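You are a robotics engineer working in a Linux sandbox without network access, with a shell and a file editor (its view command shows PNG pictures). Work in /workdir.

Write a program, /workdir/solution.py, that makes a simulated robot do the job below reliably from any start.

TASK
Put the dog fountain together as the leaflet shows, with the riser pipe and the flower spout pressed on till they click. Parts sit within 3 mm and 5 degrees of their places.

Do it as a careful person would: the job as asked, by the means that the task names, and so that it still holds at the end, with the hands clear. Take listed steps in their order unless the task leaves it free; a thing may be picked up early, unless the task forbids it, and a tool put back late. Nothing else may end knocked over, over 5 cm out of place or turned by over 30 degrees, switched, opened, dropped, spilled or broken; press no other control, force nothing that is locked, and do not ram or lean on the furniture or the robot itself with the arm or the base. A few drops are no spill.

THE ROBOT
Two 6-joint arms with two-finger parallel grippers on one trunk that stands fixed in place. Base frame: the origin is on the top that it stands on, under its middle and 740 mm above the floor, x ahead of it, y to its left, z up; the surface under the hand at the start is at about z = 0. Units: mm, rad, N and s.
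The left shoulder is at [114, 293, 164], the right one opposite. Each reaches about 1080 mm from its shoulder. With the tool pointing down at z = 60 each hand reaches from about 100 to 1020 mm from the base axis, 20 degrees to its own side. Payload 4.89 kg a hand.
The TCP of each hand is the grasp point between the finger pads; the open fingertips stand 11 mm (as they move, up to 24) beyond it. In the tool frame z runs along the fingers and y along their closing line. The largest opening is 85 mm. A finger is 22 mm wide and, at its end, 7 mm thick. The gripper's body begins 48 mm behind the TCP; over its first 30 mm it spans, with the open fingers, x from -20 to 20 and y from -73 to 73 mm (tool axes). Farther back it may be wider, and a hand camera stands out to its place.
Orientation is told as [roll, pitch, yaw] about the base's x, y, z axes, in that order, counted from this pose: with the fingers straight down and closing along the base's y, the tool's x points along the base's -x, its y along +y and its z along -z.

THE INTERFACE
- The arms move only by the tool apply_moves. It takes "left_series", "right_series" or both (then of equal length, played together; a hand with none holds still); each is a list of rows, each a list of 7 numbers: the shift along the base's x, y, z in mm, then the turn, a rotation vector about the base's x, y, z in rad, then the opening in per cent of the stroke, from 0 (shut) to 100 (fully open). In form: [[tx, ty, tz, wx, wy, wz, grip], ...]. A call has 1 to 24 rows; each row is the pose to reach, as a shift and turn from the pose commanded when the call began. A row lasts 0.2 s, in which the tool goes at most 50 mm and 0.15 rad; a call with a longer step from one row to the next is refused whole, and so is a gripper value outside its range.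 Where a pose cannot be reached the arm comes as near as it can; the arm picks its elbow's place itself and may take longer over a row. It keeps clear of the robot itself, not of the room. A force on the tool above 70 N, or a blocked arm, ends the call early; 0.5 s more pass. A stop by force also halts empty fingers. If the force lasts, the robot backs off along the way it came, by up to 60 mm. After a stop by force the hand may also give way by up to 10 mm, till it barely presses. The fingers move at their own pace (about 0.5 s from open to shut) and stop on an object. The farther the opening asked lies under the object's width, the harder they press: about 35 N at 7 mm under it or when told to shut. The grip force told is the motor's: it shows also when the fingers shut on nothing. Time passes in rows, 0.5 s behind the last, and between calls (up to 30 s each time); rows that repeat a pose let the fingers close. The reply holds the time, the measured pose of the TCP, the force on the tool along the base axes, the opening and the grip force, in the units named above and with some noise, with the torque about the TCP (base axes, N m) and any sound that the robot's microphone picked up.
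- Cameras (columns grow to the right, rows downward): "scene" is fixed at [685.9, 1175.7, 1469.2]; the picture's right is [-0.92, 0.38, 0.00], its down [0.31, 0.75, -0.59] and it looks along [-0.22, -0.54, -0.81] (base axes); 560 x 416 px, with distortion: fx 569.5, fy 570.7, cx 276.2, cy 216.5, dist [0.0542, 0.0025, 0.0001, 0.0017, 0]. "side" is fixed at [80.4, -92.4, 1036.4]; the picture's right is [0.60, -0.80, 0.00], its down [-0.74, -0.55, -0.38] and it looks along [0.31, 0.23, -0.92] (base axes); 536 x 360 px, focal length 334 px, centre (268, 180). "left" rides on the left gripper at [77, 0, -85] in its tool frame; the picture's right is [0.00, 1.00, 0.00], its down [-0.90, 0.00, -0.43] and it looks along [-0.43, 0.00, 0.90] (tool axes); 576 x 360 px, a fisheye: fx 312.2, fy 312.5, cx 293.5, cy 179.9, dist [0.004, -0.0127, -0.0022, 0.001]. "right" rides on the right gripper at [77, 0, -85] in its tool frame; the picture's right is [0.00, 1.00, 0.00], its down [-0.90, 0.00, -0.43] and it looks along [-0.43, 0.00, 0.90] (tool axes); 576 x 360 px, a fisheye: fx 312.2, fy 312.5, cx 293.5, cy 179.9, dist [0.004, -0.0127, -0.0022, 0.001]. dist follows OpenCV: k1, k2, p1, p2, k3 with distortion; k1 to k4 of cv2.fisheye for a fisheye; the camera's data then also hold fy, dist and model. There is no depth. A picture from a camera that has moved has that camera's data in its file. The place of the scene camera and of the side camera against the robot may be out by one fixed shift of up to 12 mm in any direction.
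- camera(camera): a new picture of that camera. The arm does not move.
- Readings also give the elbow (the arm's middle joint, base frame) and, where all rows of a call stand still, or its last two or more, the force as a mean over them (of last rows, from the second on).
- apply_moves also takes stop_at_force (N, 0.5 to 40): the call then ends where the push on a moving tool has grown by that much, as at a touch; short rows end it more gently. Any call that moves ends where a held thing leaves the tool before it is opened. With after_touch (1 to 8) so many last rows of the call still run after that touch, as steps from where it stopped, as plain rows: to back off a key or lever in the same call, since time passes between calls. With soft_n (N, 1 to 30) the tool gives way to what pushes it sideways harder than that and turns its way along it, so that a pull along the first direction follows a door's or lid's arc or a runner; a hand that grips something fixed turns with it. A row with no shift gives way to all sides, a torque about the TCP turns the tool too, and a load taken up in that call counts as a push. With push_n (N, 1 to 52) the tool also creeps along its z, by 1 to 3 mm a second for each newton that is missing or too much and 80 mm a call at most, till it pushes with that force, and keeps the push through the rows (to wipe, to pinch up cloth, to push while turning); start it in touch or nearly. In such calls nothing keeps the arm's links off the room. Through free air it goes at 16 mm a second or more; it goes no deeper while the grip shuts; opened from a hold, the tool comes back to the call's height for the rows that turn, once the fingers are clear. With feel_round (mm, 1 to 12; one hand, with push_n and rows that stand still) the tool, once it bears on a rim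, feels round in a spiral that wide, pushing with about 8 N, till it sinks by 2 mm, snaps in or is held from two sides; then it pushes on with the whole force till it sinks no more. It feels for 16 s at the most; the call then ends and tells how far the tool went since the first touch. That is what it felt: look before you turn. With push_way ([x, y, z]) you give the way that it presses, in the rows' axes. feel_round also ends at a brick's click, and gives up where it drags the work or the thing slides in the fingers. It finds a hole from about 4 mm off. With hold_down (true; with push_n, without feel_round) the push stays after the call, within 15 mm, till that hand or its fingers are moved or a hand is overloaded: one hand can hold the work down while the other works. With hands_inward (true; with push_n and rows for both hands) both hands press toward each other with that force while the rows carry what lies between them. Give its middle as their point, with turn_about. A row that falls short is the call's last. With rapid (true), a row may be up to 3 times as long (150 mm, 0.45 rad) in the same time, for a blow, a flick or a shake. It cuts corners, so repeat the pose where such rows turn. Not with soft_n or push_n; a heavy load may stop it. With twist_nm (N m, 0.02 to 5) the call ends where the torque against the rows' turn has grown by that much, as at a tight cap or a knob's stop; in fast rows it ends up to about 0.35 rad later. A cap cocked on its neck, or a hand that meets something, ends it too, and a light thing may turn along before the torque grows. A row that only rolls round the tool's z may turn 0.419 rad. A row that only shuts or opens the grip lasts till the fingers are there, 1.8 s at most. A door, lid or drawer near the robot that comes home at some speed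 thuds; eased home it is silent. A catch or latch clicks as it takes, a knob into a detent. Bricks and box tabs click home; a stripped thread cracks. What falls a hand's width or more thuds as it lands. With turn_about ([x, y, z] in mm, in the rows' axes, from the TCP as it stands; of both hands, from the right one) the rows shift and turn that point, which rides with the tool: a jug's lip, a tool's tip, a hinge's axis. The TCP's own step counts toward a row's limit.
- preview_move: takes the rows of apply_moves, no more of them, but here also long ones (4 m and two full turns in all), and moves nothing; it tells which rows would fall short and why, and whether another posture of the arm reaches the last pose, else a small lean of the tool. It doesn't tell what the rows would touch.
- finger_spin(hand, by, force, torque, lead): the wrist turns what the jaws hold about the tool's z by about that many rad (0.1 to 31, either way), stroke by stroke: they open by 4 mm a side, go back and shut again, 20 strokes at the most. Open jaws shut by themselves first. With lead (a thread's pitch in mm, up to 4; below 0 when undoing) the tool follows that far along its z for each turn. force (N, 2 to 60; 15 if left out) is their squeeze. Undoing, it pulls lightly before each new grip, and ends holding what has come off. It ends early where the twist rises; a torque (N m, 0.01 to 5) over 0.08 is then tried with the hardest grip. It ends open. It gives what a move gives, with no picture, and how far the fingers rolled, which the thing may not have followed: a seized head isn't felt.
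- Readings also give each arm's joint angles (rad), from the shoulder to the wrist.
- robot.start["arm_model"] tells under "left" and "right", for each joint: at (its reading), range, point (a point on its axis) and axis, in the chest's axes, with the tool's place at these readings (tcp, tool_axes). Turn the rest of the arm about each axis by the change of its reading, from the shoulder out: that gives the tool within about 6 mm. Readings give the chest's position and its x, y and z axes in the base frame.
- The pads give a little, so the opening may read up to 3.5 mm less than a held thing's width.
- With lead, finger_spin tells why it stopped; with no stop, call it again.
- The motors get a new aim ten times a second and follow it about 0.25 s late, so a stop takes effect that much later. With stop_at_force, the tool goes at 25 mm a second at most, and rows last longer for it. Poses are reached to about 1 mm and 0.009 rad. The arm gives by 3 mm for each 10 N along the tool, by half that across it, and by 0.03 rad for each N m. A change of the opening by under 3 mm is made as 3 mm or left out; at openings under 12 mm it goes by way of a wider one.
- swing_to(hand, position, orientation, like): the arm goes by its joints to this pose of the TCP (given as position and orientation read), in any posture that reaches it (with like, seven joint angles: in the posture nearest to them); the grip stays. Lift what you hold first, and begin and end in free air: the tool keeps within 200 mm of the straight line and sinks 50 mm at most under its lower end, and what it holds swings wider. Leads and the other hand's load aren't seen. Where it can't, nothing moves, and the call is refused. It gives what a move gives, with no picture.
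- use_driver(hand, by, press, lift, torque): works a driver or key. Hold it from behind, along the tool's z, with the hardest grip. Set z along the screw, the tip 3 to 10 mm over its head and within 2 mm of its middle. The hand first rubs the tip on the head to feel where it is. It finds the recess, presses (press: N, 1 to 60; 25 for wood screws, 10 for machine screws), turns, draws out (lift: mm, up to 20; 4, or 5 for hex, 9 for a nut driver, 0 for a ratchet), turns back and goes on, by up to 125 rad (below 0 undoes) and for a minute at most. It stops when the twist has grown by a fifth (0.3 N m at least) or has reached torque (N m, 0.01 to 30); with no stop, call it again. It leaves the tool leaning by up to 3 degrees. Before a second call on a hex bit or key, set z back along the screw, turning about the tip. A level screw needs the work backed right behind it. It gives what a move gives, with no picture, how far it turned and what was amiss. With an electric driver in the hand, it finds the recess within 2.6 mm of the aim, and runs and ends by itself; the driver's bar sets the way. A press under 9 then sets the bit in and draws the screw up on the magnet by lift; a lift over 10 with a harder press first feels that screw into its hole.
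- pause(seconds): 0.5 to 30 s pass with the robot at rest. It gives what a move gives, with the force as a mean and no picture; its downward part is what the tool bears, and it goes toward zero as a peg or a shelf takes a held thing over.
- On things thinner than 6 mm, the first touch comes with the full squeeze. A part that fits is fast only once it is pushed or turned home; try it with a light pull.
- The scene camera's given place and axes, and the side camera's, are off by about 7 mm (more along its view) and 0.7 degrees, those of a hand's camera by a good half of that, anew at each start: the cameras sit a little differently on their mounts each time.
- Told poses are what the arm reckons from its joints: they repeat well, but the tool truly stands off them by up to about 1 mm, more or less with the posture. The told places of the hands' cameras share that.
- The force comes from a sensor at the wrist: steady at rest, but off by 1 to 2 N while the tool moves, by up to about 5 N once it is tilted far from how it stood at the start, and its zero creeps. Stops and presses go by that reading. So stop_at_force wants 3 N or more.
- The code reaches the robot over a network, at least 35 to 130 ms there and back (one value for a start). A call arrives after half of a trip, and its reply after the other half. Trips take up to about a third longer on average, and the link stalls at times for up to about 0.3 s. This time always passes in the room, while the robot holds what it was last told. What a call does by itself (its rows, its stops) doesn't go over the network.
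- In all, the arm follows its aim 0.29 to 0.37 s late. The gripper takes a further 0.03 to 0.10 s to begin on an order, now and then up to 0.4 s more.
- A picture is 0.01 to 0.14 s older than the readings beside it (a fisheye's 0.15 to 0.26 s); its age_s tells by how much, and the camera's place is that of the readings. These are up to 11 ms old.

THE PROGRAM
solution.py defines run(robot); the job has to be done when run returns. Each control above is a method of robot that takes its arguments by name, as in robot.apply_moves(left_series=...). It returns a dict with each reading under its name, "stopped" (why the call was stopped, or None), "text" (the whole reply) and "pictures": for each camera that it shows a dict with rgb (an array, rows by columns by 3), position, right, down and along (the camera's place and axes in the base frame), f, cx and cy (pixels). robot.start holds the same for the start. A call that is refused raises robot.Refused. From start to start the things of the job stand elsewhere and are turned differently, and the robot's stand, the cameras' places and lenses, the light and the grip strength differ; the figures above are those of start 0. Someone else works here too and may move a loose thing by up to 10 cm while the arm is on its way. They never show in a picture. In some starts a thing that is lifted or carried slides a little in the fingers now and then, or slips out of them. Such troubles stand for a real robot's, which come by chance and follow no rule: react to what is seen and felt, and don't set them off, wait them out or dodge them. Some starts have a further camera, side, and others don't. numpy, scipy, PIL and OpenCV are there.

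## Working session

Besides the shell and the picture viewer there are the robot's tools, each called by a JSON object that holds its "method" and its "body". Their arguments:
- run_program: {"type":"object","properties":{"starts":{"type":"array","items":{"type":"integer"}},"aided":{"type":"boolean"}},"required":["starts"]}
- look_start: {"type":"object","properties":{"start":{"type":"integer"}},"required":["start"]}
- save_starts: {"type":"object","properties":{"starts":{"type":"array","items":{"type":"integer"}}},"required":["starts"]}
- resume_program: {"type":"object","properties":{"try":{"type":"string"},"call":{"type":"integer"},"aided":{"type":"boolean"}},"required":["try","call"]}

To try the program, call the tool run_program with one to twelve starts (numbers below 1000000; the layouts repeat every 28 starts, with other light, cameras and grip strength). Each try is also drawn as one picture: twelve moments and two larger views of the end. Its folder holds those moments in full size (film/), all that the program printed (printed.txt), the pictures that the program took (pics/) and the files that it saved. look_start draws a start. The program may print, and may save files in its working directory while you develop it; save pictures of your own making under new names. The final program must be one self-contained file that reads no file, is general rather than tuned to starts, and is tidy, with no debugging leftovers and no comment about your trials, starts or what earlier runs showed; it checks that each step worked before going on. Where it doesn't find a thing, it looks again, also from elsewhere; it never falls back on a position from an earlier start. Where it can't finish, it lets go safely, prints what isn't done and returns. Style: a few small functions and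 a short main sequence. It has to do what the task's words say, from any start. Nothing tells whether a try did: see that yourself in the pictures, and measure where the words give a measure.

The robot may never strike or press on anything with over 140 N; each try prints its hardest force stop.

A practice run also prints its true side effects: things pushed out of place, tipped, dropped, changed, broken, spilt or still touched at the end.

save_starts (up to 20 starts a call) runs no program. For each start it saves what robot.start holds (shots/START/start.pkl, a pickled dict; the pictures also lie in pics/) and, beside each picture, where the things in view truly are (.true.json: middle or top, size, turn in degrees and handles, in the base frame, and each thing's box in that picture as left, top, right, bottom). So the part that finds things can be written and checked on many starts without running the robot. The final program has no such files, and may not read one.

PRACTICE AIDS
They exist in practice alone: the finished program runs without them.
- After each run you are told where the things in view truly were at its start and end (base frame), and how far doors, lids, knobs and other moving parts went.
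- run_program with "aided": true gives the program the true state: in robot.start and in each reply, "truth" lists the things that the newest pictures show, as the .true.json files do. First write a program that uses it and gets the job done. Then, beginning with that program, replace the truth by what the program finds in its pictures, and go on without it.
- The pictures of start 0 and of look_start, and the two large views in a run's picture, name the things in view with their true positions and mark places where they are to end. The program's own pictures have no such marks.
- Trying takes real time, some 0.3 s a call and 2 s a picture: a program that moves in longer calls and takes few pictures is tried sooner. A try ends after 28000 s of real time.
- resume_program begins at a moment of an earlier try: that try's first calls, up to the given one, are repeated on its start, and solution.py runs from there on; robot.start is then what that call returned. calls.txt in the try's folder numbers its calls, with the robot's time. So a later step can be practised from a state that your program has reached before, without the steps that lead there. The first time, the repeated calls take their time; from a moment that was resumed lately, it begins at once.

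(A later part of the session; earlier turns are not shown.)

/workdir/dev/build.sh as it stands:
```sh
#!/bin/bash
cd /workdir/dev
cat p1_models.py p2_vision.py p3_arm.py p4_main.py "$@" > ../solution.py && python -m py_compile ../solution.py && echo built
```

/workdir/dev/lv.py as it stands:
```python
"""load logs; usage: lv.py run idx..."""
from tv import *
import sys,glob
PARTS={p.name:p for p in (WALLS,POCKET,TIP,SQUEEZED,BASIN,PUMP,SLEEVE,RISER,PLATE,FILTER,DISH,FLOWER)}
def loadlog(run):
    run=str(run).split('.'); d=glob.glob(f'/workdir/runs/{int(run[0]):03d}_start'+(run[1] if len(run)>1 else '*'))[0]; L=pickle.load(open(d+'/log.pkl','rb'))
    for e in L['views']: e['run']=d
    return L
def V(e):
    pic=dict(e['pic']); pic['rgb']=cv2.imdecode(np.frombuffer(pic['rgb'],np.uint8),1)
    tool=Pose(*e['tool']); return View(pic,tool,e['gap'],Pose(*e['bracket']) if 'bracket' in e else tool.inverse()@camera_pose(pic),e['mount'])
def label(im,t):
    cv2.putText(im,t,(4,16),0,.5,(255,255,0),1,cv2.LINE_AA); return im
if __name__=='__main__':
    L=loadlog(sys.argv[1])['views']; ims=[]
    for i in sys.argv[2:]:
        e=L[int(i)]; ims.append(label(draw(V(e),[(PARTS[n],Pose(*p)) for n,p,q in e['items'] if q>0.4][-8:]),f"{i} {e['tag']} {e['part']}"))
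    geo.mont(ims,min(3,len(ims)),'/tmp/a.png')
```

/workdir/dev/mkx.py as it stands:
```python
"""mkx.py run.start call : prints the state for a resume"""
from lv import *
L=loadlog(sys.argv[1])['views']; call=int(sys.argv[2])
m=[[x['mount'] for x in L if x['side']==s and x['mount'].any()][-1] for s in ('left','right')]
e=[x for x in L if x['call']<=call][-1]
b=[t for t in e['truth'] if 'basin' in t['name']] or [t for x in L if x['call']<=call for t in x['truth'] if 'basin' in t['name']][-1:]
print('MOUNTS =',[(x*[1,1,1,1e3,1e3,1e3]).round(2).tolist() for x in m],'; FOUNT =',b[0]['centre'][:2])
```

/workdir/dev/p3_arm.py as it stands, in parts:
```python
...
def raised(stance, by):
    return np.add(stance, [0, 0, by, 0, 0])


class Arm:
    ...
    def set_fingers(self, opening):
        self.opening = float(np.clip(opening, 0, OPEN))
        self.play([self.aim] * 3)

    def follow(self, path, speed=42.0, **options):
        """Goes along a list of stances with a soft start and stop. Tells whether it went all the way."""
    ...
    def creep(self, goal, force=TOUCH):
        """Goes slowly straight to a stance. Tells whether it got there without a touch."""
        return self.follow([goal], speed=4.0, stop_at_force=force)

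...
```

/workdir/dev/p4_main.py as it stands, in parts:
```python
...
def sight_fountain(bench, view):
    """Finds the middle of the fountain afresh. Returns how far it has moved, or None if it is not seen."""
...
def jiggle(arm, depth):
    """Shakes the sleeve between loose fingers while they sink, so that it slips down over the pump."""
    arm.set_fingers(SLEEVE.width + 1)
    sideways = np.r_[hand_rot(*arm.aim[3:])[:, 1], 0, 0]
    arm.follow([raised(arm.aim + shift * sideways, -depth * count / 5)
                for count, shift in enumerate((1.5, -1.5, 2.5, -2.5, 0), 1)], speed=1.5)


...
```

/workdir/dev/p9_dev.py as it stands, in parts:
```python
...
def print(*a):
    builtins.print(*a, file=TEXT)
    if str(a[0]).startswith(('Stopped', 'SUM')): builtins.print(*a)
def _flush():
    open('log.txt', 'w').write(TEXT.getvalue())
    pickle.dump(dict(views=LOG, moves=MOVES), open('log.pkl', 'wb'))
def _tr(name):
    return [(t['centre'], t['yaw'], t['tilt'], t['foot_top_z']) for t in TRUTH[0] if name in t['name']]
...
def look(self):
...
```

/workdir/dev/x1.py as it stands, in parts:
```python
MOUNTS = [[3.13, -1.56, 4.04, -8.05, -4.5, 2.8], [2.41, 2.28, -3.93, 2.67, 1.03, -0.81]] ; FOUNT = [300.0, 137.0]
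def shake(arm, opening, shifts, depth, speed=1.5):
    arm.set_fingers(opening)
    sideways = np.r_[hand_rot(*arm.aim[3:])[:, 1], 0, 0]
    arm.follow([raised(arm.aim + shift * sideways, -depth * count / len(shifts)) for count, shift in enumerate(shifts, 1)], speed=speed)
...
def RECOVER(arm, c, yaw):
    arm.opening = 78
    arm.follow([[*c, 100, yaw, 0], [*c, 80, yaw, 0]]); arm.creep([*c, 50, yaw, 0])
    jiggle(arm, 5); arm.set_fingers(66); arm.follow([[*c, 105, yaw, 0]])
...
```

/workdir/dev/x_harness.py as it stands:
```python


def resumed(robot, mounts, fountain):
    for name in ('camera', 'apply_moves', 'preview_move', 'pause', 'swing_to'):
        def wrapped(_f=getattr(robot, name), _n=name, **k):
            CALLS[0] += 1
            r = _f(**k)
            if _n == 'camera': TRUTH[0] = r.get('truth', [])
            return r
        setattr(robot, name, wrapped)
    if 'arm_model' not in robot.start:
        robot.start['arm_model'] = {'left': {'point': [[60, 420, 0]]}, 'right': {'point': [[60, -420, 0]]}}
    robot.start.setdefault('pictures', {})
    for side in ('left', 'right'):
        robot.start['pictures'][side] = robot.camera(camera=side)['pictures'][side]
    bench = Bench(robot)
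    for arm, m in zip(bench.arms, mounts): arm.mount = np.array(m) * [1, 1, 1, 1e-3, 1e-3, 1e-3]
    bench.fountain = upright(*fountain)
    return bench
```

{"method": "resume_program", "body": {"try": "029_start44", "call": 88, "aided": true}}

```text
start 44: the program ran to its end; ended at 808 s after 378 calls; force stops 0; side effects: none; picture: runs/034_start44/film.png
truly, at the start (base frame, mm): fountain basin middle [300.0, 137.0, 39.0], turned -89.0 degrees; cordless pump middle [194.0, 578.0, 21.0], turned -123.0 degrees; foam sleeve middle [469.0, 428.0, 11.0], turned -97.0 degrees; filter plate middle [295.0, 378.0, 11.0], turned -78.0 degrees; carbon filter middle [463.0, 292.0, 9.0], turned 3.0 degrees; carbon filter middle [476.0, 85.0, 9.0], turned 22.0 degrees; drinking dish middle [252.0, -88.0, 11.0], turned -93.0 degrees; riser pipe middle [320.0, -272.0, 33.0], turned -148.0 degrees; flower spout middle [422.0, -260.0, 17.0], turned -178.0 degrees; leaflet middle [639.0, 213.0, 133.0], turned -84.0 degrees; clay flowerpot middle [675.0, -410.0, 44.0], turned -180.0 degrees
truly, at the end (base frame, mm): fountain basin middle [300.0, 137.0, 39.0], turned -89.0 degrees; cordless pump middle [300.0, 136.0, 30.0], turned -177.0 degrees; foam sleeve middle [420.0, 401.0, 11.0], turned -89.0 degrees; filter plate middle [295.0, 378.0, 11.0], turned -78.0 degrees; carbon filter middle [463.0, 292.0, 9.0], turned 3.0 degrees; carbon filter middle [476.0, 85.0, 9.0], turned 22.0 degrees; drinking dish middle [252.0, -88.0, 11.0], turned -93.0 degrees; riser pipe middle [320.0, -272.0, 33.0], turned -148.0 degrees; flower spout middle [422.0, -260.0, 17.0], turned -178.0 degrees; leaflet middle [639.0, 213.0, 133.0], turned -84.0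 degrees; clay flowerpot middle [665.0, 730.0, 44.0], turned -180.0 degrees; clay flowerpot middle [675.0, -410.0, 44.0], turned -180.0 degrees
SUM E 0 0 at [ 0.7 -0.1 -2.2] s [ 1 -1 24] t0 p [1 0 0] t0 g39.3 57.2 -> ok
SUM E 0 -1.5 at [ 0.5 -1.8 -2.5] s [ 1 -2 24] t0 p [ 0 -1  0] t0 g38.5 56.7 -> ok
SUM E 0 1.5 at [ 0.3  1.3 -2.6] s [ 0  1 24] t0 p [ 1 -1  0] t0 g38.7 57.7 -> ok
SUM E 1.5 0 at [ 1.9 -0.3 -2.5] s [ 3 -1 24] t1 p [0 1 0] t0 g38.7 57.7 -> FAIL s [ 4  0 14] t20 p [0 0 0] t0
SUM    recover 1.57 s [1 0 0] t0 p [0 0 0] t0
SUM E -1.5 0 at [-1.  -0.1 -2.2] s [-1  0 24] t0 p [0 0 0] t0 g38.7 57.7 -> FAIL s [-3 -1 15] t18 p [0 0 0] t0
SUM    recover 1.57 s [0 0 0] t0 p [1 0 0] t0
SUM E 1.5 1.5 at [ 1.9  1.3 -2.7] s [ 3  1 24] t0 p [0 0 0] t0 g38.7 57.7 -> FAIL s [ 3  1 14] t14 p [1 1 0] t0
SUM    recover 1.57 s [1 0 0] t0 p [0 0 0] t0
SUM E -1.5 -1.5 at [-1.2 -1.7 -2.7] s [-1 -2 24] t0 p [0 0 0] t0 g38.7 56.7 -> ok
SUM E 0 -2.5 at [-0.2 -2.7 -2.5] s [ 0 -3 24] t0 p [0 0 0] t0 g38.7 57.2 -> ok
SUM E 0 2.5 at [ 0.   2.3 -4.7] s [ 0  2 27] t1 p [ 0 -1  0] t0 g38.7 57.2 -> ok
SUM E 2.5 0 at [ 3.1  0.2 -2.6] s [ 4  0 24] t0 p [0 1 0] t0 g38.7 57.7 -> FAIL s [ 8  0 14] t33 p [ 0 -1  0] t0
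SUM    recover 1.57 s [ 6  0 14] t29 p [0 0 0] t0
SUM    recover 0 s [ 6  0 14] t30 p [ 0 -1  0] t0
SUM    recover 0.8 s [ 3  2 15] t18 p [1 0 0] t0
SUM    recover -0.8 s [0 0 0] t0 p [0 0 0] t0
SUM E -2.5 0 at [-3.   0.  -2.8] s [-2  0 24] t0 p [ 0 -1  0] t0 g39.3 57.2 -> FAIL s [-8 -1 15] t37 p [ 1 -1  0] t0
SUM    recover 1.57 s [-15  -1  18] t55 p [1 0 0] t0
SUM    recover 0 s [-8 -1 15] t37 p [ 1 -1  0] t0
SUM    recover 0.8 s [-2 -4 15] t22 p [ 1 -1  0] t0
SUM    recover -0.8 s [0 0 0] t0 p [1 0 0] t0
```

```bash
cd /workdir/dev; python - <<'E'
s=open('xd.txt').read()
s=s.replace("def state():","""def swirl(arm, radius, depth, turns=2):
    a = np.linspace(0, 2 * np.pi * turns, 6 * turns + 1)[1:]
    arm.follow([*(arm.aim + [radius * np.cos(t), radius * np.sin(t), -depth * t / a[-1], 0, 0] for t in a), raised(arm.aim, -depth)], speed=2)
def F(arm):
    arm.set_fingers(49); arm.follow([raised(arm.aim, -9)], speed=3); arm.set_fingers(54); swirl(arm, 2.2, 5); shake(arm, 57.5, (1.5, -1.5, 0), 4)
def G(arm):
    arm.set_fingers(50); arm.follow([raised(arm.aim, -9)], speed=3); arm.set_fingers(57); swirl(arm, 2, 4, 1)
    arm.follow([arm.aim + [0, 0, -2, 1.57, 0]]); shake(arm, 57, (1.5, -1.5, 0), 2)
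def state():""")
a=s.index("def RECOVER")
s=s[:a]+'''def RECOVER(arm, c, yaw):
    arm.opening = 85
    arm.follow([[*c, 100, yaw, 0], [*c, 70, yaw, 0]]); arm.creep([*c, 42, yaw, 0])
    jiggle(arm, 3); arm.set_fingers(66); arm.follow([[*c, 105, yaw, 0]])
'''
open('xd.txt','w').write(s)
E
(python mkx.py 29.44 88; cat xd.txt; echo "GRIP_Z = 24.5; TRIALS = [(w, dx, dy) for dx, dy in ((1.5,0),(-1.5,0),(1.5,1.5),(-1.5,-1.5),(2.5,0),(-2.5,0)) for w in 'AFG']") > x1.py; ./build.sh p9_dev.py x_harness.py x1.py
```

```text
built
```

{"method": "resume_program", "body": {"try": "029_start44", "call": 88, "aided": true}}

```text
start 44: the program ran to its end; ended at 1039 s after 511 calls; force stops 0; side effects: none; picture: runs/035_start44/film.png
truly, at the start (base frame, mm): fountain basin middle [300.0, 137.0, 39.0], turned -89.0 degrees; cordless pump middle [194.0, 578.0, 21.0], turned -123.0 degrees; foam sleeve middle [469.0, 428.0, 11.0], turned -97.0 degrees; filter plate middle [295.0, 378.0, 11.0], turned -78.0 degrees; carbon filter middle [463.0, 292.0, 9.0], turned 3.0 degrees; carbon filter middle [476.0, 85.0, 9.0], turned 22.0 degrees; drinking dish middle [252.0, -88.0, 11.0], turned -93.0 degrees; riser pipe middle [320.0, -272.0, 33.0], turned -148.0 degrees; flower spout middle [422.0, -260.0, 17.0], turned -178.0 degrees; leaflet middle [639.0, 213.0, 133.0], turned -84.0 degrees; clay flowerpot middle [675.0, -410.0, 44.0], turned -180.0 degrees
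truly, at the end (base frame, mm): fountain basin middle [300.0, 134.0, 39.0], turned -89.0 degrees; cordless pump middle [300.0, 134.0, 30.0], turned -102.0 degrees; foam sleeve middle [301.0, 136.0, 41.0], turned 58.0 degrees; filter plate middle [295.0, 378.0, 11.0], turned -78.0 degrees; carbon filter middle [463.0, 292.0, 9.0], turned 3.0 degrees; carbon filter middle [476.0, 85.0, 9.0], turned 22.0 degrees; drinking dish middle [252.0, -88.0, 11.0], turned -93.0 degrees; riser pipe middle [320.0, -272.0, 33.0], turned -148.0 degrees; flower spout middle [422.0, -260.0, 17.0], turned -178.0 degrees; leaflet middle [639.0, 213.0, 133.0], turned -84.0 degrees; clay flowerpot middle [675.0, -410.0, 44.0], turned -180.0 degrees
SUM A 1.5 0 at [ 1.4 -0.5 -2.6] s [ 1 -1 25] t0 p [1 0 0] t0 g38.7 57.7 -> ok
SUM F 1.5 0 at [ 2.2 -0.3 -2.8] s [ 3  0 24] t0 p [ 1 -1  0] t0 g38.7 57.7 -> FAIL s [ 3 -1 14] t20 p [0 0 0] t0
SUM    recover 1.57 s [1 1 0] t0 p [0 0 0] t0
SUM G 1.5 0 at [ 2.   0.2 -2. ] s [ 2  0 24] t0 p [1 0 0] t0 g38.7 57.7 -> ok
SUM A -1.5 0 at [-0.9 -0.1 -1.9] s [-1  0 25] t0 p [ 1 -1  0] t0 g39.3 57.7 -> FAIL s [-7 -1 14] t35 p [ 0 -1  0] t0
SUM    recover 1.57 s [1 0 0] t0 p [1 0 0] t0
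SUM F -1.5 0 at [-1.5  0.2 -2.1] s [-1  0 24] t0 p [1 0 0] t0 g38.7 57.7 -> FAIL s [-3 -1 15] t21 p [ 1 -1  0] t0
SUM    recover 1.57 s [1 0 0] t0 p [1 0 0] t0
SUM G -1.5 0 at [-0.8  0.  -2.6] s [ 0  0 24] t0 p [1 0 0] t0 g38.7 57.7 -> FAIL s [-1 -3 15] t17 p [1 0 0] t0
SUM    recover 1.57 s [ 1 -1 12] t11 p [1 0 0] t0
SUM    recover 0 s [ 0 -1  0] t0 p [0 0 0] t0
SUM A 1.5 1.5 at [ 1.8  1.2 -6.3] s [ 2  1 24] t0 p [1 0 0] t0 g38.7 57.7 -> FAIL s [ 3  1 15] t17 p [ 0 -1  0] t0
SUM    recover 1.57 s [ 1  1 12] t11 p [0 0 0] t0
SUM    recover 0 s [ 1 -1  0] t0 p [ 0 -1  0] t0
SUM F 1.5 1.5 at [ 2.1  1.2 -2.5] s [ 2  1 24] t0 p [ 0 -1  0] t0 g38.7 58.0 -> ok
SUM G 1.5 1.5 at [ 1.6  1.  -2.3] s [ 3  1 24] t0 p [1 1 0] t0 g38.7 58.0 -> FAIL s [ 1  2 14] t15 p [1 0 0] t0
SUM    recover 1.57 s [ 1  1 13] t13 p [1 0 0] t0
SUM    recover 0 s [ 0 -1  0] t0 p [ 0 -1  0] t0
SUM A -1.5 -1.5 at [-1.3 -1.7 -2.7] s [-1 -2 24] t0 p [ 0 -1  0] t0 g38.7 57.2 -> ok
SUM F -1.5 -1.5 at [-1.3 -2.  -2.1] s [-1 -2 24] t0 p [ 0 -1  0] t0 g38.7 58.0 -> ok
SUM G -1.5 -1.5 at [-1.1 -1.5 -2.5] s [ 0 -2 24] t0 p [0 0 0] t0 g38.7 57.7 -> ok
SUM A 2.5 0 at [ 2.7 -0.2 -2.2] s [ 3  0 25] t0 p [ 0 -1  0] t0 g38.7 57.2 -> FAIL s [ 6  0 14] t26 p [ 0 -1  0] t0
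SUM    recover 1.57 s [1 0 0] t0 p [0 0 0] t0
SUM F 2.5 0 at [ 2.4 -0.3 -2.4] s [ 3 -1 24] t1 p [1 0 0] t0 g38.7 57.7 -> ok
SUM G 2.5 0 at [ 3.2  0.  -2.3] s [ 4  0 24] t0 p [ 0 -1  0] t0 g38.7 57.2 -> FAIL s [ 4 13 14] t38 p [ 0 -1  0] t0
SUM    recover 1.57 s [ 0  7 14] t36 p [ 1 -1  0] t0
SUM    recover 0 s [-1  4 14] t35 p [ 0 -4  0] t0
SUM    recover 0.8 s [ 3  1 15] t27 p [ 0 -4  0] t0
SUM    recover -0.8 s [ 1 -1 15] t17 p [ 0 -3  0] t0
```

```bash
cd /workdir/dev; grep -E "move|look|SUM" ../runs/032_start44/log.txt | cut -c1-170; python - <<'E'
from lv import *
for r in ('32','33'):
  L=loadlog(r)
  for m in L['moves'][:48]:
    if r=='32' or 28<m['call']<45: print(m['call'], m['opt'], m['stance'][:3].round(1), m['force'], m['gap'])
E
```

```text
 [4] look 0 run left t=150.4 at [299.1 137.6 107.1   0.    0. ] gap 85.3 [([514.0, 514.0, 11.0], -97.0, 0, [0.0, 22.0])]
 [6] look 1 run left t=154.5 at [513.7 514.2 102.3   0.    0. ] gap 85.3 [([514.0, 514.0, 11.0], -97.0, 0, [0.0, 22.0])]
 [12] move t=169.5 {'stop_at_force': 4} at [301.2 136.4  65.4   0.    0. ] gap 38.5 F [0.7 0.3 0. ] ['stopped in row 8 (left hand): touch']
 [13] look 2 run left t=169.5 at [301.2 136.4  65.4   0.    0. ] gap 38.5 [([301.0, 136.0, 51.0], -103.0, 0, [40.0, 62.0])]
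 [18] look 3 run left t=179.8 at [300.4 136.6 106.9   0.    0. ] gap 62.9 [([301.0, 136.0, 26.0], -105.0, 0, [15.0, 37.0])]
SUM B 0 0 at [ 0.8 -0.2 -0.6] s [ 1 -1 25] t0 p [1 0 0] t0 54.9 -> ok
 [19] look 4 run left t=179.8 at [300.4 136.6 106.9   0.    0. ] gap 62.9 [([301.0, 136.0, 26.0], -105.0, 0, [15.0, 37.0])]
 [26] look 5 run left t=190.9 at [300.2 136.3 106.9   0.    0. ] gap 38.0 [([300.0, 136.0, 88.0], -105.0, 0, [77.0, 99.0])]
 [28] move t=194.5 {'stop_at_force': 4} at [300.3 136.   68.4   0.    0. ] gap 38.0 F [ 0.2 -0.3 -0.5] ['stopped in row 7 (left hand): touch']
 [29] look 6 run left t=194.5 at [300.3 136.   68.4   0.    0. ] gap 38.0 [([300.0, 136.0, 50.0], -105.0, 0, [39.0, 61.0])]
 [36] look 7 run left t=207.1 at [300.6 136.6 109.6   0.    0. ] gap 62.9 [([300.0, 136.0, 26.0], -107.0, 0, [15.0, 37.0])]
SUM D 0 0 at [-0.1 -0.6  2.4] s [ 0 -1 24] t0 p [ 0 -1  0] t0 55.9 -> ok
 [38] look 8 run left t=208.5 at [300.5 136.8 107.6   0.    0. ] gap 84.8 [([300.0, 136.0, 26.0], -107.0, 0, [15.0, 37.0])]
 [45] look 9 run left t=219.1 at [300.1 136.4 107.3   0.    0. ] gap 54.3 [([300.0, 136.0, 91.0], -106.0, 0, [80.0, 102.0])]
 [47] move t=223.1 {'stop_at_force': 4} at [300.7 135.1  61.8   0.    0. ] gap 54.3 F [-0.4  0.2  0. ] ['stopped in row 9 (left hand): touch']
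 [48] look 10 run left t=223.1 at [300.7 135.1  61.8   0.    0. ] gap 54.3 [([301.0, 135.0, 46.0], -106.0, 0, [35.0, 57.0])]
 [53] look 11 run left t=233.8 at [301.  135.4 102.9   0.    0. ] gap 63.2 [([301.0, 135.0, 26.0], -105.0, 0, [15.0, 37.0])]
SUM B 0 -1.5 at [ 0.3 -1.5 -4.2] s [ 1 -2 20] t0 p [ 1 -1  0] t0 54.3 -> ok
 [55] look 12 run left t=235.9 at [300.3 136.4 106.6   0.    0. ] gap 85.3 [([301.0, 135.0, 26.0], -105.0, 0, [15.0, 37.0])]
 [62] look 13 run left t=246.5 at [300.6 135.5 107.4   0.    0. ] gap 36.4 [([301.0, 135.0, 26.0], -105.0, 0, [15.0, 37.0])]
SUM reset failed s [ 1 -2  0] t0 p [ 1 -1  0] t0
3 {} [299.1 137.6 107.1] [ 0.4  0.2 -0.2] 85.3
5 {} [513.7 514.2 102.3] [ 0.5 -0.5  0.4] 85.3
7 {} [514.1 513.6  60.3] [ 0.1 -0.4 -0.7] 70.5
8 {'stop_at_force': 6.0} [514.5 513.4  26.2] [-0.2  0.1  0.1] 70.5
9 {} [514.3 513.6  26.9] [-0.3 -1.3  3.3] 38.7
10 {} [300.1 136.5  95.3] [-0.5  0.3 -0.6] 38.5
11 {} [300.5 136.5  84.6] [ 0.1 -0.4 -0.9] 38.5
12 {'stop_at_force': 4} [301.2 136.4  65.4] [0.7 0.3 0. ] 38.5
14 {} [301.2 136.4  65.6] [0.6 0.1 0. ] 54.9
15 {} [300.6 136.4  51.3] [ 0.5 -0.5  0.2] 54.9
16 {} [300.9 136.5  52.2] [ 0.3  0.1 -0.4] 62.9
17 {} [300.4 136.6 106.9] [ 0.  -0.1 -0.2] 62.9
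20 {} [300.6 136.3  75.3] [-0.1  0.1  0.2] 69.9
21 {'stop_at_force': 6.0} [301.1 136.1  41.7] [-0.3 -0.4  0.5] 69.9
22 {} [301.1 136.1  41.7] [ 0.1 -0.4  0.7] 54.1
23 {} [300.3 136.1  69.9] [ 0.4 -0.5 -0.2] 54.1
24 {} [300.4 136.   69.7] [ 0.3 -0.4 -0.4] 38.0
25 {} [300.2 136.3 106.9] [ 0.5 -0.3 -0.7] 38.0
27 {} [300.2 136.2  85.1] [0.6 0.  0.2] 38.0
28 {'stop_at_force': 4} [300.3 136.   68.4] [ 0.2 -0.3 -0.5] 38.0
30 {} [300.3 136.   68.5] [-0.1 -0.6 -0.4] 55.9
31 {} [300.8 136.5  63.7] [0.1 0.6 0.4] 55.9
32 {} [300.8 136.5  63.7] [0.2 0.8 0.6] 55.9
33 {} [300.6 136.7  54.8] [0.3 0.  0.1] 55.9
34 {} [300.6 136.7  54.7] [ 0.1 -0.1  0.1] 62.9
35 {} [300.6 136.6 109.6] [ 0.3  0.2 -0.3] 62.9
37 {} [300.5 136.8 107.6] [-0.3  0.3 -0.1] 84.8
39 {} [299.6 136.6  74.8] [ 0.2  0.5 -0.3] 69.9
40 {'stop_at_force': 6.0} [299.7 136.   41.7] [ 0.1 -0.3 -0.1] 69.9
41 {} [299.7 136.   41.7] [ 0.1 -0.7  0.4] 54.3
42 {} [300.2 136.2  69.8] [0.4 0.  0.1] 54.3
43 {} [300.2 136.2  69.7] [0.5 0.1 0.2] 54.3
44 {} [300.1 136.4 107.3] [ 0.4  1.4 -1. ] 54.3
46 {} [300.3 135.1  84.7] [0.6 0.2 0.1] 54.3
47 {'stop_at_force': 4} [300.7 135.1  61.8] [-0.4  0.2  0. ] 54.3
49 {} [300.7 135.   61.9] [-0.3 -0.3  0. ] 54.3
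50 {} [300.5 135.2  48.1] [-0.1  0.1 -0.3] 54.3
51 {} [300.5 135.2  48.1] [-0.1  0.5 -0.3] 63.2
52 {} [301.  135.4 102.9] [ 0.2 -0.3 -0.8] 63.2
54 {} [300.3 136.4 106.6] [ 0.3  0.1 -1.1] 85.3
56 {} [300.3 135.7  74.9] [-0.1 -0.4 -0.6] 70.5
57 {'stop_at_force': 6.0} [300.6 134.9  41.8] [ 0.2 -0.1 -0.7] 70.5
58 {} [300.6 135.   41.8] [-0.1 -0.5 -0.4] 54.3
59 {} [300.5 135.2  70.1] [ 0.5  0.9 -1. ] 54.3
60 {} [300.5 135.2  70.1] [ 0.4  0.9 -0.9] 36.4
61 {} [300.6 135.5 107.4] [-0.1 -0.1 -0.3] 36.4
29 {} [300.5 136.   44.7] [0.4 0.2 0.2] 57.2
30 {} [300.4 136.   44.7] [0.1 0.1 0.1] 66.0
31 {} [300.  136.9 105.2] [-0.1 -0.3 -0.7] 66.0
33 {} [300.  136.9 107. ] [-0.6 -0.2 -0.7] 85.3
35 {} [300.3 136.8  54.8] [-0.3 -0.5  0.4] 69.9
36 {'stop_at_force': 6.0} [300.3 136.6  40.7] [ 0.1 -0.4 -0.3] 69.9
37 {} [300.2 136.9  70.6] [ 0.2 -0.1 -0.3] 54.1
38 {} [300.  137.1 105.6] [ 0.3  0.5 -0.8] 54.1
40 {} [299.7 135.   84.9] [-0.2  0.5 -0.7] 54.1
41 {'stop_at_force': 4} [300.3 135.1  59.7] [0.1 1.1 1.3] 54.1
43 {} [300.3 135.   59.6] [-0.1 -0.1  0.8] 55.1
44 {} [300.5 134.8  54.8] [0.  1.2 0.4] 55.1
```

```bash
cd /workdir/dev; python - <<'E'
s=open('xd.txt').read()
a=s.index("def RECOVER")
s=s[:a]+'''def RECOVER(arm, c, yaw):
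    arm.opening = 85
    arm.follow([[*c, 100, yaw, 0], [*c, 70, yaw, 0]]); arm.creep([*c, 40, yaw, 0])
    for opening in (64, 60.5):
        arm.set_fingers(opening); arm.follow([raised(arm.aim, 4)], speed=3)
    jiggle(arm, 7); arm.set_fingers(66); arm.follow([[*c, 105, yaw, 0]])
'''
open('xd.txt','w').write(s)
open('xe.txt','w').write(s+'''
def run(robot):
    bench = resumed(robot, MOUNTS, FOUNT)
    arm = bench.arms[0]; CUR[0] = 'foam sleeve'
    try:
        arm.look(); print('SUM', state())
        for yaw in (1.57, 0, 1.57, 0, 0.8, -0.8, 1.57, 0):
            arm.follow([[*FOUNT, 110, arm.aim[3], 0]]); sight_fountain(bench, arm.look()); c = bench.fountain.pos[:2]
            RECOVER(arm, c, yaw); arm.look(); print('SUM    recover', yaw, state(), c)
            if _tr('sleeve')[0][0][2] < 28: break
    finally:
        _flush()
''')
E
(python mkx.py 29.44 107; cat xe.txt) > x1.py; ./build.sh p9_dev.py x_harness.py x1.py
```

```text
built
```

{"method": "resume_program", "body": {"try": "029_start44", "call": 107, "aided": true}}

```text
start 44: the program ran to its end; ended at 355 s after 107 calls; force stops 0; side effects: none; picture: runs/036_start44/film.png
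truly, at the start (base frame, mm): fountain basin middle [300.0, 137.0, 39.0], turned -89.0 degrees; cordless pump middle [194.0, 578.0, 21.0], turned -123.0 degrees; foam sleeve middle [469.0, 428.0, 11.0], turned -97.0 degrees; filter plate middle [295.0, 378.0, 11.0], turned -78.0 degrees; carbon filter middle [463.0, 292.0, 9.0], turned 3.0 degrees; carbon filter middle [476.0, 85.0, 9.0], turned 22.0 degrees; drinking dish middle [252.0, -88.0, 11.0], turned -93.0 degrees; riser pipe middle [320.0, -272.0, 33.0], turned -148.0 degrees; flower spout middle [422.0, -260.0, 17.0], turned -178.0 degrees; leaflet middle [639.0, 213.0, 133.0], turned -84.0 degrees; clay flowerpot middle [675.0, -410.0, 44.0], turned -180.0 degrees
truly, at the end (base frame, mm): fountain basin middle [300.0, 137.0, 39.0], turned -89.0 degrees; cordless pump middle [301.0, 142.0, 34.0], turned -170.0 degrees; foam sleeve middle [302.0, 128.0, 39.0], turned -115.0 degrees; filter plate middle [295.0, 378.0, 11.0], turned -78.0 degrees; carbon filter middle [463.0, 292.0, 9.0], turned 3.0 degrees; carbon filter middle [476.0, 85.0, 9.0], turned 22.0 degrees; drinking dish middle [252.0, -88.0, 11.0], turned -93.0 degrees; riser pipe middle [320.0, -272.0, 33.0], turned -148.0 degrees; flower spout middle [422.0, -260.0, 17.0], turned -178.0 degrees; leaflet middle [639.0, 213.0, 133.0], turned -84.0 degrees; clay flowerpot middle [675.0, -410.0, 44.0], turned -180.0 degrees
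SUM s [ 0 -6 15] t51 p [-2  5  4] t16
SUM    recover 1.57 s [  0 -10  14] t53 p [0 2 3] t12 [300.43 137.13]
SUM    recover 0 s [ 0 -8 13] t61 p [0 5 4] t17 [299.32 137.32]
SUM    recover 1.57 s [ 1 -8 14] t57 p [1 4 4] t15 [300.39 137.3 ]
SUM    recover 0 s [ 1 -8 13] t60 p [1 5 4] t16 [299.1  136.97]
SUM    recover 0.8 s [-2 -8 14] t53 p [-1  4  4] t15 [300.19 137.29]
SUM    recover -0.8 s [ 1 -8 13] t61 p [1 5 4] t16 [299.87 137.61]
SUM    recover 1.57 s [ 1 -9 13] t61 p [1 5 4] t16 [300.54 136.55]
SUM    recover 0 s [ 2 -9 13] t61 p [1 5 4] t16 [299.41 137.34]
```

```bash
cd /workdir/dev; python - <<'E'
s=open('xd.txt').read()
s=s.replace("def state():","""def H(arm):
    arm.set_fingers(48); arm.follow([raised(arm.aim, -9)], speed=3); arm.set_fingers(53); swirl(arm, 3, 5, 3); shake(arm, 57.5, (1.5, -1.5, 0), 4)
def I(arm):
    arm.set_fingers(49); arm.follow([raised(arm.aim, -9)], speed=3); arm.set_fingers(54)
    arm.follow([arm.aim + [dx, 0, -0.7 * k, 0, 0] for k, dx in enumerate((3, -3, 3, -3, 2, -2, 0))], speed=3); shake(arm, 57.5, (1.5, -1.5, 2.5, -2.5, 0), 5)
def state():""")
s=s.replace("for yaw in (1.57, 0, 0.8, -0.8):","for yaw in (1.57, 0, 1.57, 0, 0.8, -0.8):")
open('xd.txt','w').write(s)
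E
(python mkx.py 29.44 88; cat xd.txt; echo "GRIP_Z = 24.5; TRIALS = [(w, dx, dy) for dx, dy in ((1.5,0),(-1.5,0),(0,2),(0,-2),(1.5,1.5),(-2,-1),(2,-1),(-2,1.5)) for w in 'HIF']") > x1.py; ./build.sh p9_dev.py x_harness.py x1.py
```

```text
built
```

{"method": "resume_program", "body": {"try": "029_start44", "call": 88, "aided": true}}

```text
start 44: the program ran to its end; ended at 1529 s after 806 calls; force stops 0; side effects: none; picture: runs/037_start44/film.png
truly, at the start (base frame, mm): fountain basin middle [300.0, 137.0, 39.0], turned -89.0 degrees; cordless pump middle [194.0, 578.0, 21.0], turned -123.0 degrees; foam sleeve middle [469.0, 428.0, 11.0], turned -97.0 degrees; filter plate middle [295.0, 378.0, 11.0], turned -78.0 degrees; carbon filter middle [463.0, 292.0, 9.0], turned 3.0 degrees; carbon filter middle [476.0, 85.0, 9.0], turned 22.0 degrees; drinking dish middle [252.0, -88.0, 11.0], turned -93.0 degrees; riser pipe middle [320.0, -272.0, 33.0], turned -148.0 degrees; flower spout middle [422.0, -260.0, 17.0], turned -178.0 degrees; leaflet middle [639.0, 213.0, 133.0], turned -84.0 degrees; clay flowerpot middle [675.0, -410.0, 44.0], turned -180.0 degrees
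truly, at the end (base frame, mm): fountain basin middle [300.0, 137.0, 39.0], turned -89.0 degrees; cordless pump middle [300.0, 137.0, 30.0], turned 41.0 degrees; foam sleeve middle [419.0, 401.0, 11.0], turned -105.0 degrees; filter plate middle [295.0, 378.0, 11.0], turned -78.0 degrees; carbon filter middle [463.0, 292.0, 9.0], turned 3.0 degrees; carbon filter middle [476.0, 85.0, 9.0], turned 22.0 degrees; drinking dish middle [252.0, -88.0, 11.0], turned -93.0 degrees; riser pipe middle [320.0, -272.0, 33.0], turned -148.0 degrees; flower spout middle [422.0, -260.0, 17.0], turned -178.0 degrees; leaflet middle [639.0, 213.0, 133.0], turned -84.0 degrees; clay flowerpot middle [665.0, 730.0, 44.0], turned -180.0 degrees; clay flowerpot middle [675.0, -410.0, 44.0], turned -180.0 degrees
 3  0 25] t0 p [1 0 0] t0 g38.5 58.0 -> ok
SUM I 1.5 0 at [ 2.3  0.2 -2.5] s [ 2  0 24] t0 p [1 0 0] t0 g38.7 57.7 -> ok
SUM F 1.5 0 at [ 1.9 -0.3 -1.8] s [ 2 -1 24] t0 p [ 1 -1  0] t0 g38.7 58.0 -> FAIL s [ 4 -1 14] t19 p [0 0 0] t0
SUM    recover 1.57 s [1 0 0] t0 p [1 0 0] t0
SUM H -1.5 0 at [-1.1 -0.1 -2.7] s [-1 -1 24] t0 p [1 0 0] t0 g38.7 57.2 -> ok
SUM I -1.5 0 at [-1.3 -0.5 -2.2] s [-1 -1 24] t0 p [ 0 -1  0] t0 g38.7 57.7 -> ok
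SUM F -1.5 0 at [-1.1 -0.3 -2.6] s [ 0 -1 24] t0 p [0 0 0] t0 g38.7 57.7 -> ok
SUM H 0 2 at [ 0.1  2.1 -1.5] s [ 1  2 24] t0 p [ 1 -1  0] t0 g38.7 58.0 -> ok
SUM I 0 2 at [ 0.2  2.3 -2.6] s [ 1  2 24] t0 p [1 0 0] t0 g38.7 58.0 -> ok
SUM F 0 2 at [ 0.4  1.6 -2.4] s [ 1  1 24] t0 p [0 1 0] t0 g38.7 57.7 -> ok
SUM H 0 -2 at [ 0.4 -1.9 -2.3] s [ 1 -2 24] t0 p [0 1 0] t0 g38.7 57.7 -> ok
SUM I 0 -2 at [ 0.5 -1.8 -5.6] s [ 1 -2 25] t0 p [ 0 -1  0] t0 g38.7 58.0 -> FAIL s [10 -1 14] t37 p [ 0 -1  0] t0
SUM    recover 1.57 s [ 5 -1 14] t26 p [0 0 0] t0
SUM    recover 0 s [ 5 -2 14] t26 p [ 0 -1  0] t0
SUM    recover 1.57 s [1 0 0] t0 p [1 0 0] t0
SUM F 0 -2 at [ 0.5 -2.2 -3.1] s [ 1 -3 24] t0 p [1 0 0] t0 g38.7 57.7 -> ok
SUM H 1.5 1.5 at [ 1.8  1.4 -2.2] s [ 2  1 24] t0 p [ 0 -1  0] t0 g38.7 57.7 -> ok
SUM I 1.5 1.5 at [ 1.4  1.1 -6.7] s [ 2  1 25] t1 p [0 1 0] t0 g38.7 57.7 -> FAIL s [ 6  1 15] t28 p [0 1 0] t0
SUM    recover 1.57 s [1 0 0] t0 p [0 0 0] t0
SUM F 1.5 1.5 at [ 2.   1.8 -2.3] s [ 2  1 25] t1 p [ 0 -1  0] t0 g38.7 58.0 -> ok
SUM H -2 -1 at [-1.9 -1.4 -1.7] s [-1 -2 25] t1 p [0 1 0] t0 g38.7 57.7 -> ok
SUM I -2 -1 at [-2.2 -1.6  1.1] s [-1 -2 25] t0 p [0 0 0] t0 g38.7 57.2 -> ok
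SUM F -2 -1 at [-1.8 -0.8 -2.4] s [-1 -2 24] t0 p [ 0 -1  0] t0 g38.7 57.7 -> ok
SUM H 2 -1 at [ 2.5 -1.3 -1.8] s [ 3 -2 24] t0 p [ 0 -1  0] t0 g38.7 58.0 -> FAIL s [ 8 -2 14] t34 p [ 0 -1  0] t0
SUM    recover 1.57 s [1 0 0] t0 p [0 0 0] t0
SUM I 2 -1 at [ 2.8 -1.4 -1.7] s [ 3 -2 25] t1 p [0 0 0] t0 g38.7 57.7 -> FAIL s [ 9 -1 14] t36 p [ 1 -1  0] t0
SUM    recover 1.57 s [1 0 0] t0 p [0 0 0] t0
SUM F 2 -1 at [ 2.3 -0.9  0. ] s [ 3 -1 24] t0 p [0 0 0] t0 g38.7 57.2 -> FAIL s [ 7  0 15] t31 p [ 0 -1  0] t0
SUM    recover 1.57 s [ 0  1 13] t12 p [-1  0  0] t0
SUM    recover 0 s [-1 -1  0] t0 p [ 0 -1  0] t0
SUM H -2 1.5 at [-1.9  1.4 -2.5] s [-1  1 25] t0 p [ 0 -1  0] t0 g38.7 58.0 -> ok
SUM I -2 1.5 at [-1.5  1.7 -2.3] s [-2  1 25] t0 p [0 1 0] t0 g38.7 57.7 -> ok
SUM F -2 1.5 at [-2.1  1.3 -2.3] s [-2  1 24] t0 p [0 1 0] t0 g38.7 57.7 -> ok
```

```bash
cd /workdir/dev; awk '/===== filter plate/{f=1} /===== carbon/{f=0} f' ../runs/029_start37/log.txt | cut -c1-250
```

```text
===== filter plate
 [120] look 34 find_seat left t=190.1 at [285.1  135.1  141.7   -0.87   0.36] gap 85.3 [([242.0, 398.0, 11.0], -87.0, 0, [0.0, 22.0])]
      search 34 basin [([281.7, 139.8], -0.0, 0.99)] 0.0s
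      search 34 riser's tip [([283.0, 140.0], -0.0, 0.97)] 0.0s
 [122] look 35 look_afresh left t=193.7 at [246.4  392.9  102.1   -0.82   0.36] gap 85.3 [([242.0, 398.0, 11.0], -87.0, 0, [0.0, 22.0])]
      search 35 filter plate [([242.6, 397.5], 1.627, 1.0)] 0.4s
 [125] look 36 close_in left t=199.0 at [246.7  392.9   32.    -0.82   0.36] gap 39.3 [([242.0, 398.0, 11.0], -87.0, 0, [0.0, 22.0])]
      fit filter plate [242.47 397.4    0.  ] yaw 1.622 tilt 0.000 q 0.96 in hand [-5.52 -0.08 32.12] 0.361
 [129] look 37 bring_over left t=205.9 at [288.     5.   156.9   -0.01   0.36] gap 31.2 [([282.0, 5.0, 136.0], -44.0, 12, [99.0, 174.0])]
      in hand [-1.98 -1.47 -5.19] 0.37
      search 37 basin [([282.1, 139.7], -0.0, 1.0), ([282.0, 139.7], -0.0, 1.0)] 0.0s
 [131] look 38 bring_over left t=208.7 at [287.4  135.5  149.1   -0.88   0.36] gap 30.7 [([284.0, 139.0, 127.0], -95.0, 12, [91.0, 163.0])]
      in hand [-1.03  3.67 -9.23] 0.34
 [133] move t=213.2 {'stop_at_force': 6.0} at [286.4  136.2  113.6   -0.88   0.37] gap 30.7 F [-1.3  1.6 -2. ] ['stopped in row 10 (left hand): touch']
   stopped over the seat by 36.66 [282.25 141.17  81.66]
 [134] look 39 is_down left t=213.2 at [286.4  136.2  113.6   -0.88   0.37] gap 30.7 [([283.0, 140.0, 91.0], -95.0, 11, [56.0, 127.0])]
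      in hand [-0.95 -0.75 -0.09] 0.39
 [135] move t=228.3 {'push_n': 9, 'feel_round': 3, 'push_way': [0, 0, -1]} at [283.4  136.4   78.    -0.88   0.32] gap 30.7 F [-0.3  0.5  0.9] ['the left tool went since the first touch: [-3.2, 0.8, -34.9]', 'stopped in row 2 (left hand): it sank and
   stopped over the seat by 0.76 [280.61 140.33  45.76]
 [139] look 40 is_seated left t=233.1 at [283.6  136.1  143.2   -0.88   0.32] gap 85.3 [([280.0, 140.0, 56.0], -95.0, 0, [45.0, 67.0])]
      fit filter plate [284.52 139.65  44.85] yaw 1.553 tilt 0.000 q 0.54 in hand [-28.71   2.32  94.11] 0.318
   check [ 1.49 -0.33 -0.15] 0.54
 [141] look 41 is_seated left t=234.5 at [308.2  136.7  167.8   -0.88   0.32] gap 85.3 [([280.0, 140.0, 56.0], -95.0, 0, [45.0, 67.0])]
      fit filter plate [284.29 139.78  44.39] yaw 1.551 tilt 0.000 q 0.54 in hand [-21.86 -17.32 122.61] 0.318
   check [ 1.25 -0.2  -0.61] 0.54
   ## is_seated failed
   ## take_out
 [146] move t=247.4 {'stop_at_force': 6.0} at [245.7  393.    36.2   -0.82   0.36] gap 31.2 F [0.2 0.2 2.2] ['stopped in row 10 (left hand): touch']
   ## put_back
 [162] look 42 find_seat left t=256.3 at [285.9  135.   141.3   -0.87   0.36] gap 85.3 [([241.0, 398.0, 11.0], -93.0, 0, [0.0, 22.0])]
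      search 42 basin [([281.8, 140.0], -0.0, 1.0)] 0.0s
      search 42 riser's tip [([281.9, 140.8], -0.0, 0.91)] 0.0s
 [164] look 43 look_afresh left t=259.8 at [246.   393.1  102.    -0.81   0.36] gap 85.3 [([241.0, 398.0, 11.0], -93.0, 0, [0.0, 22.0])]
      search 43 filter plate [([241.3, 397.7], 1.514, 0.99), ([230.6, 397.9], 1.582, 0.45)] 0.4s
 [167] look 44 close_in left t=265.1 at [245.1  393.2   31.9   -0.93   0.36] gap 39.3 [([241.0, 398.0, 11.0], -93.0, 0, [0.0, 22.0])]
      fit filter plate [241.43 397.93   0.  ] yaw 1.510 tilt 0.000 q 0.97 in hand [-5.66 -0.38 31.96] 0.361
 [171] look 45 bring_over left t=272.0 at [287.3    5.2  157.    -0.     0.36] gap 30.7 [([283.0, 6.0, 132.0], -46.0, 12, [95.0, 169.0])]
      in hand [-0.86  0.95 -2.28] 0.36
      search 45 basin [([282.1, 139.6], -0.0, 1.0), ([282.1, 139.6], -0.0, 1.0), ([287.1, 138.2], -0.0, 0.52)] 0.0s
 [173] look 46 bring_over left t=274.8 at [286.4  137.3  149.    -0.88   0.36] gap 30.7 [([284.0, 141.0, 124.0], -96.0, 12, [87.0, 161.0])]
      in hand [-0.41  1.08 -2.89] 0.27
 [175] move t=278.2 {'stop_at_force': 6.0} at [286.5  137.4  130.4   -0.87   0.36] gap 30.7 F [-1.   0.6  1.3] ['stopped in row 6 (left hand): touch']
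   stopped over the seat by 53.39 [282.42 141.68  98.39]
 [176] look 47 is_down left t=278.2 at [286.5  137.4  130.4   -0.87   0.36] gap 30.7 [([284.0, 141.0, 105.0], -96.0, 12, [69.0, 142.0])]
      in hand [-0.14  1.04 -2.36] 0.3
 [177] move t=285.9 {'push_n': 9, 'feel_round': 3, 'push_way': [0, 0, -1]} at [284.4  137.5  114.2   -0.88   0.38] gap 30.7 F [-0.4 -0.1  0.9] ['the left tool went since the first touch: [-2.1, 0.1, -16.3]', 'stopped in row 2 (left hand): it sank and
   stopped over the seat by 37.29 [279.93 142.08  82.29]
 [178] look 48 is_down left t=285.9 at [284.4  137.5  114.2   -0.88   0.38] gap 30.7 [([281.0, 141.0, 89.0], -96.0, 11, [54.0, 124.0])]
      in hand [-0.45  1.01 -2.7 ] 0.39
 [180] move t=288.8 {'stop_at_force': 6.0} at [285.7  136.9  117.5   -0.87   0.37] gap 30.7 F [-1.4  1.2 -0.3] ['stopped in row 3 (left hand): touch']
   stopped over the seat by 40.53 [281.43 141.27  85.53]
 [181] look 49 is_down left t=288.8 at [285.7  136.9  117.5   -0.87   0.37] gap 30.7 [([283.0, 140.0, 92.0], -96.0, 11, [57.0, 128.0])]
   !! MOVED cordless pump [282.0, 140.0, 30.0] [283.0, 138.0, 34.0] 2
   !! MOVED riser pipe [282.0, 141.0, 72.0] [283.0, 140.0, 76.0] 2
      in hand [-1.59  1.28 -5.23] 0.54
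 [182] move t=298.1 {'push_n': 9, 'feel_round': 5, 'push_way': [0, 0, -1]} at [284.5  136.1   80.9   -0.88   0.4 ] gap 30.7 F [-0.4  0.   1.5] ['the left tool went since the first touch: [-0.9, -0.7, -35.8]', 'stopped in row 2 (left hand): it sank an
   stopped over the seat by -0.97 [277.78 142.83  44.03]
 [186] look 50 is_seated left t=302.8 at [284.6  136.   145.9   -0.88   0.4 ] gap 85.3 [([281.0, 141.0, 56.0], -95.0, 0, [45.0, 67.0])]
   !! MOVED cordless pump [283.0, 138.0, 34.0] [281.0, 140.0, 30.0] 0
   !! MOVED riser pipe [283.0, 140.0, 76.0] [281.0, 140.0, 72.0] 0
      fit filter plate [281.11 140.68  44.03] yaw 1.614 tilt 0.000 q 0.60 in hand [-34.58  -0.37  95.99] 0.403
   check [-0.75 -0.15 -0.97] 0.6
```

```bash
cd /workdir/dev; python lv.py 29.37 35 36 37 38 40 50; python - <<'E'
from lv import *
L=loadlog('29.37')
for m in L['moves']:
    if 122<=m['call']<=133 or 168<=m['call']<=173: print(m['call'], m['opt'], m['frm'].round(2), '->', m['stance'].round(2), m['force'], m['gap'])
for i in (36,37): print([(t['name'],t['centre'],t['tilt']) for t in L['views'][i]['truth']])
E
```

```text
123 {} [247.02 392.67 102.02  -0.81   0.36] -> [246.7  392.8   77.    -0.82   0.36] [0.1 0.5 0.6] 39.3
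124 {'stop_at_force': 6.0} [246.76 393.05  76.71  -0.81   0.36] -> [246.7  392.9   32.    -0.82   0.36] [-0.3  0.3  0.7] 39.3
126 {} [246.76 393.08  31.71  -0.81   0.36] -> [246.7  392.9   32.    -0.82   0.36] [-0.3  0.2  0.6] 31.7
127 {} [246.74 393.03  31.78  -0.81   0.36] -> [246.5  392.8  119.6   -0.82   0.36] [-0.2  0.3 -0.8] 31.2
128 {} [246.68 392.98 119.73  -0.81   0.36] -> [288.     5.   156.9   -0.01   0.36] [-0.2 -0.3 -0.3] 31.2
130 {} [287.88   4.78 156.98   0.     0.36] -> [287.4  135.5  149.1   -0.88   0.36] [-0.2 -0.1 -0.6] 30.7
132 {} [287.03 135.24 149.03  -0.88   0.36] -> [287.4  135.5  143.5   -0.88   0.36] [-0.2  0.3 -0.7] 30.7
133 {'stop_at_force': 6.0} [287.03 135.24 143.13  -0.88   0.36] -> [286.4  136.2  113.6   -0.88   0.37] [-1.3  1.6 -2. ] 30.7
168 {} [244.98 392.93  31.68  -0.93   0.36] -> [245.2  393.2   32.    -0.93   0.36] [0.3 0.7 0.5] 31.7
169 {} [245.03 393.    31.76  -0.93   0.36] -> [245.   392.9  119.1   -0.93   0.36] [-0.2  0.4 -1.3] 31.2
170 {} [245.03 392.97 119.6   -0.93   0.36] -> [287.3    5.2  157.    -0.     0.36] [ 0.1  0.1 -0.2] 30.7
172 {} [287.59   5.62 157.     0.     0.36] -> [286.4  137.3  149.    -0.88   0.36] [-0.5  0.1 -0.6] 30.7
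[('fountain basin', [282.0, 140.0, 39.0], 0), ('cordless pump', [283.0, 140.0, 30.0], 0), ('foam sleeve', [283.0, 140.0, 26.0], 0), ('filter plate', [242.0, 398.0, 11.0], 0), ('carbon filter', [408.0, 296.0, 9.0], 0), ('carbon filter', [424.0, -42.0, 9.0], 0), ('drinking dish', [266.0, -86.0, 11.0], 0), ('riser pipe', [283.0, 140.0, 72.0], 0), ('flower spout', [310.0, -287.0, 17.0], 0), ('clay flowerpot', [675.0, -410.0, 44.0], 0), ('leaflet', [619.0, 184.0, 133.0], 0)]
[('fountain basin', [282.0, 140.0, 39.0], 0), ('cordless pump', [283.0, 140.0, 30.0], 0), ('foam sleeve', [283.0, 140.0, 26.0], 0), ('filter plate', [282.0, 5.0, 136.0], 12), ('carbon filter', [408.0, 296.0, 9.0], 0), ('carbon filter', [424.0, -42.0, 9.0], 0), ('drinking dish', [266.0, -86.0, 11.0], 0), ('riser pipe', [283.0, 140.0, 72.0], 0), ('flower spout', [310.0, -287.0, 17.0], 0), ('leaflet', [619.0, 184.0, 133.0], 0), ('clay flowerpot', [675.0, -410.0, 44.0], 0)]
```

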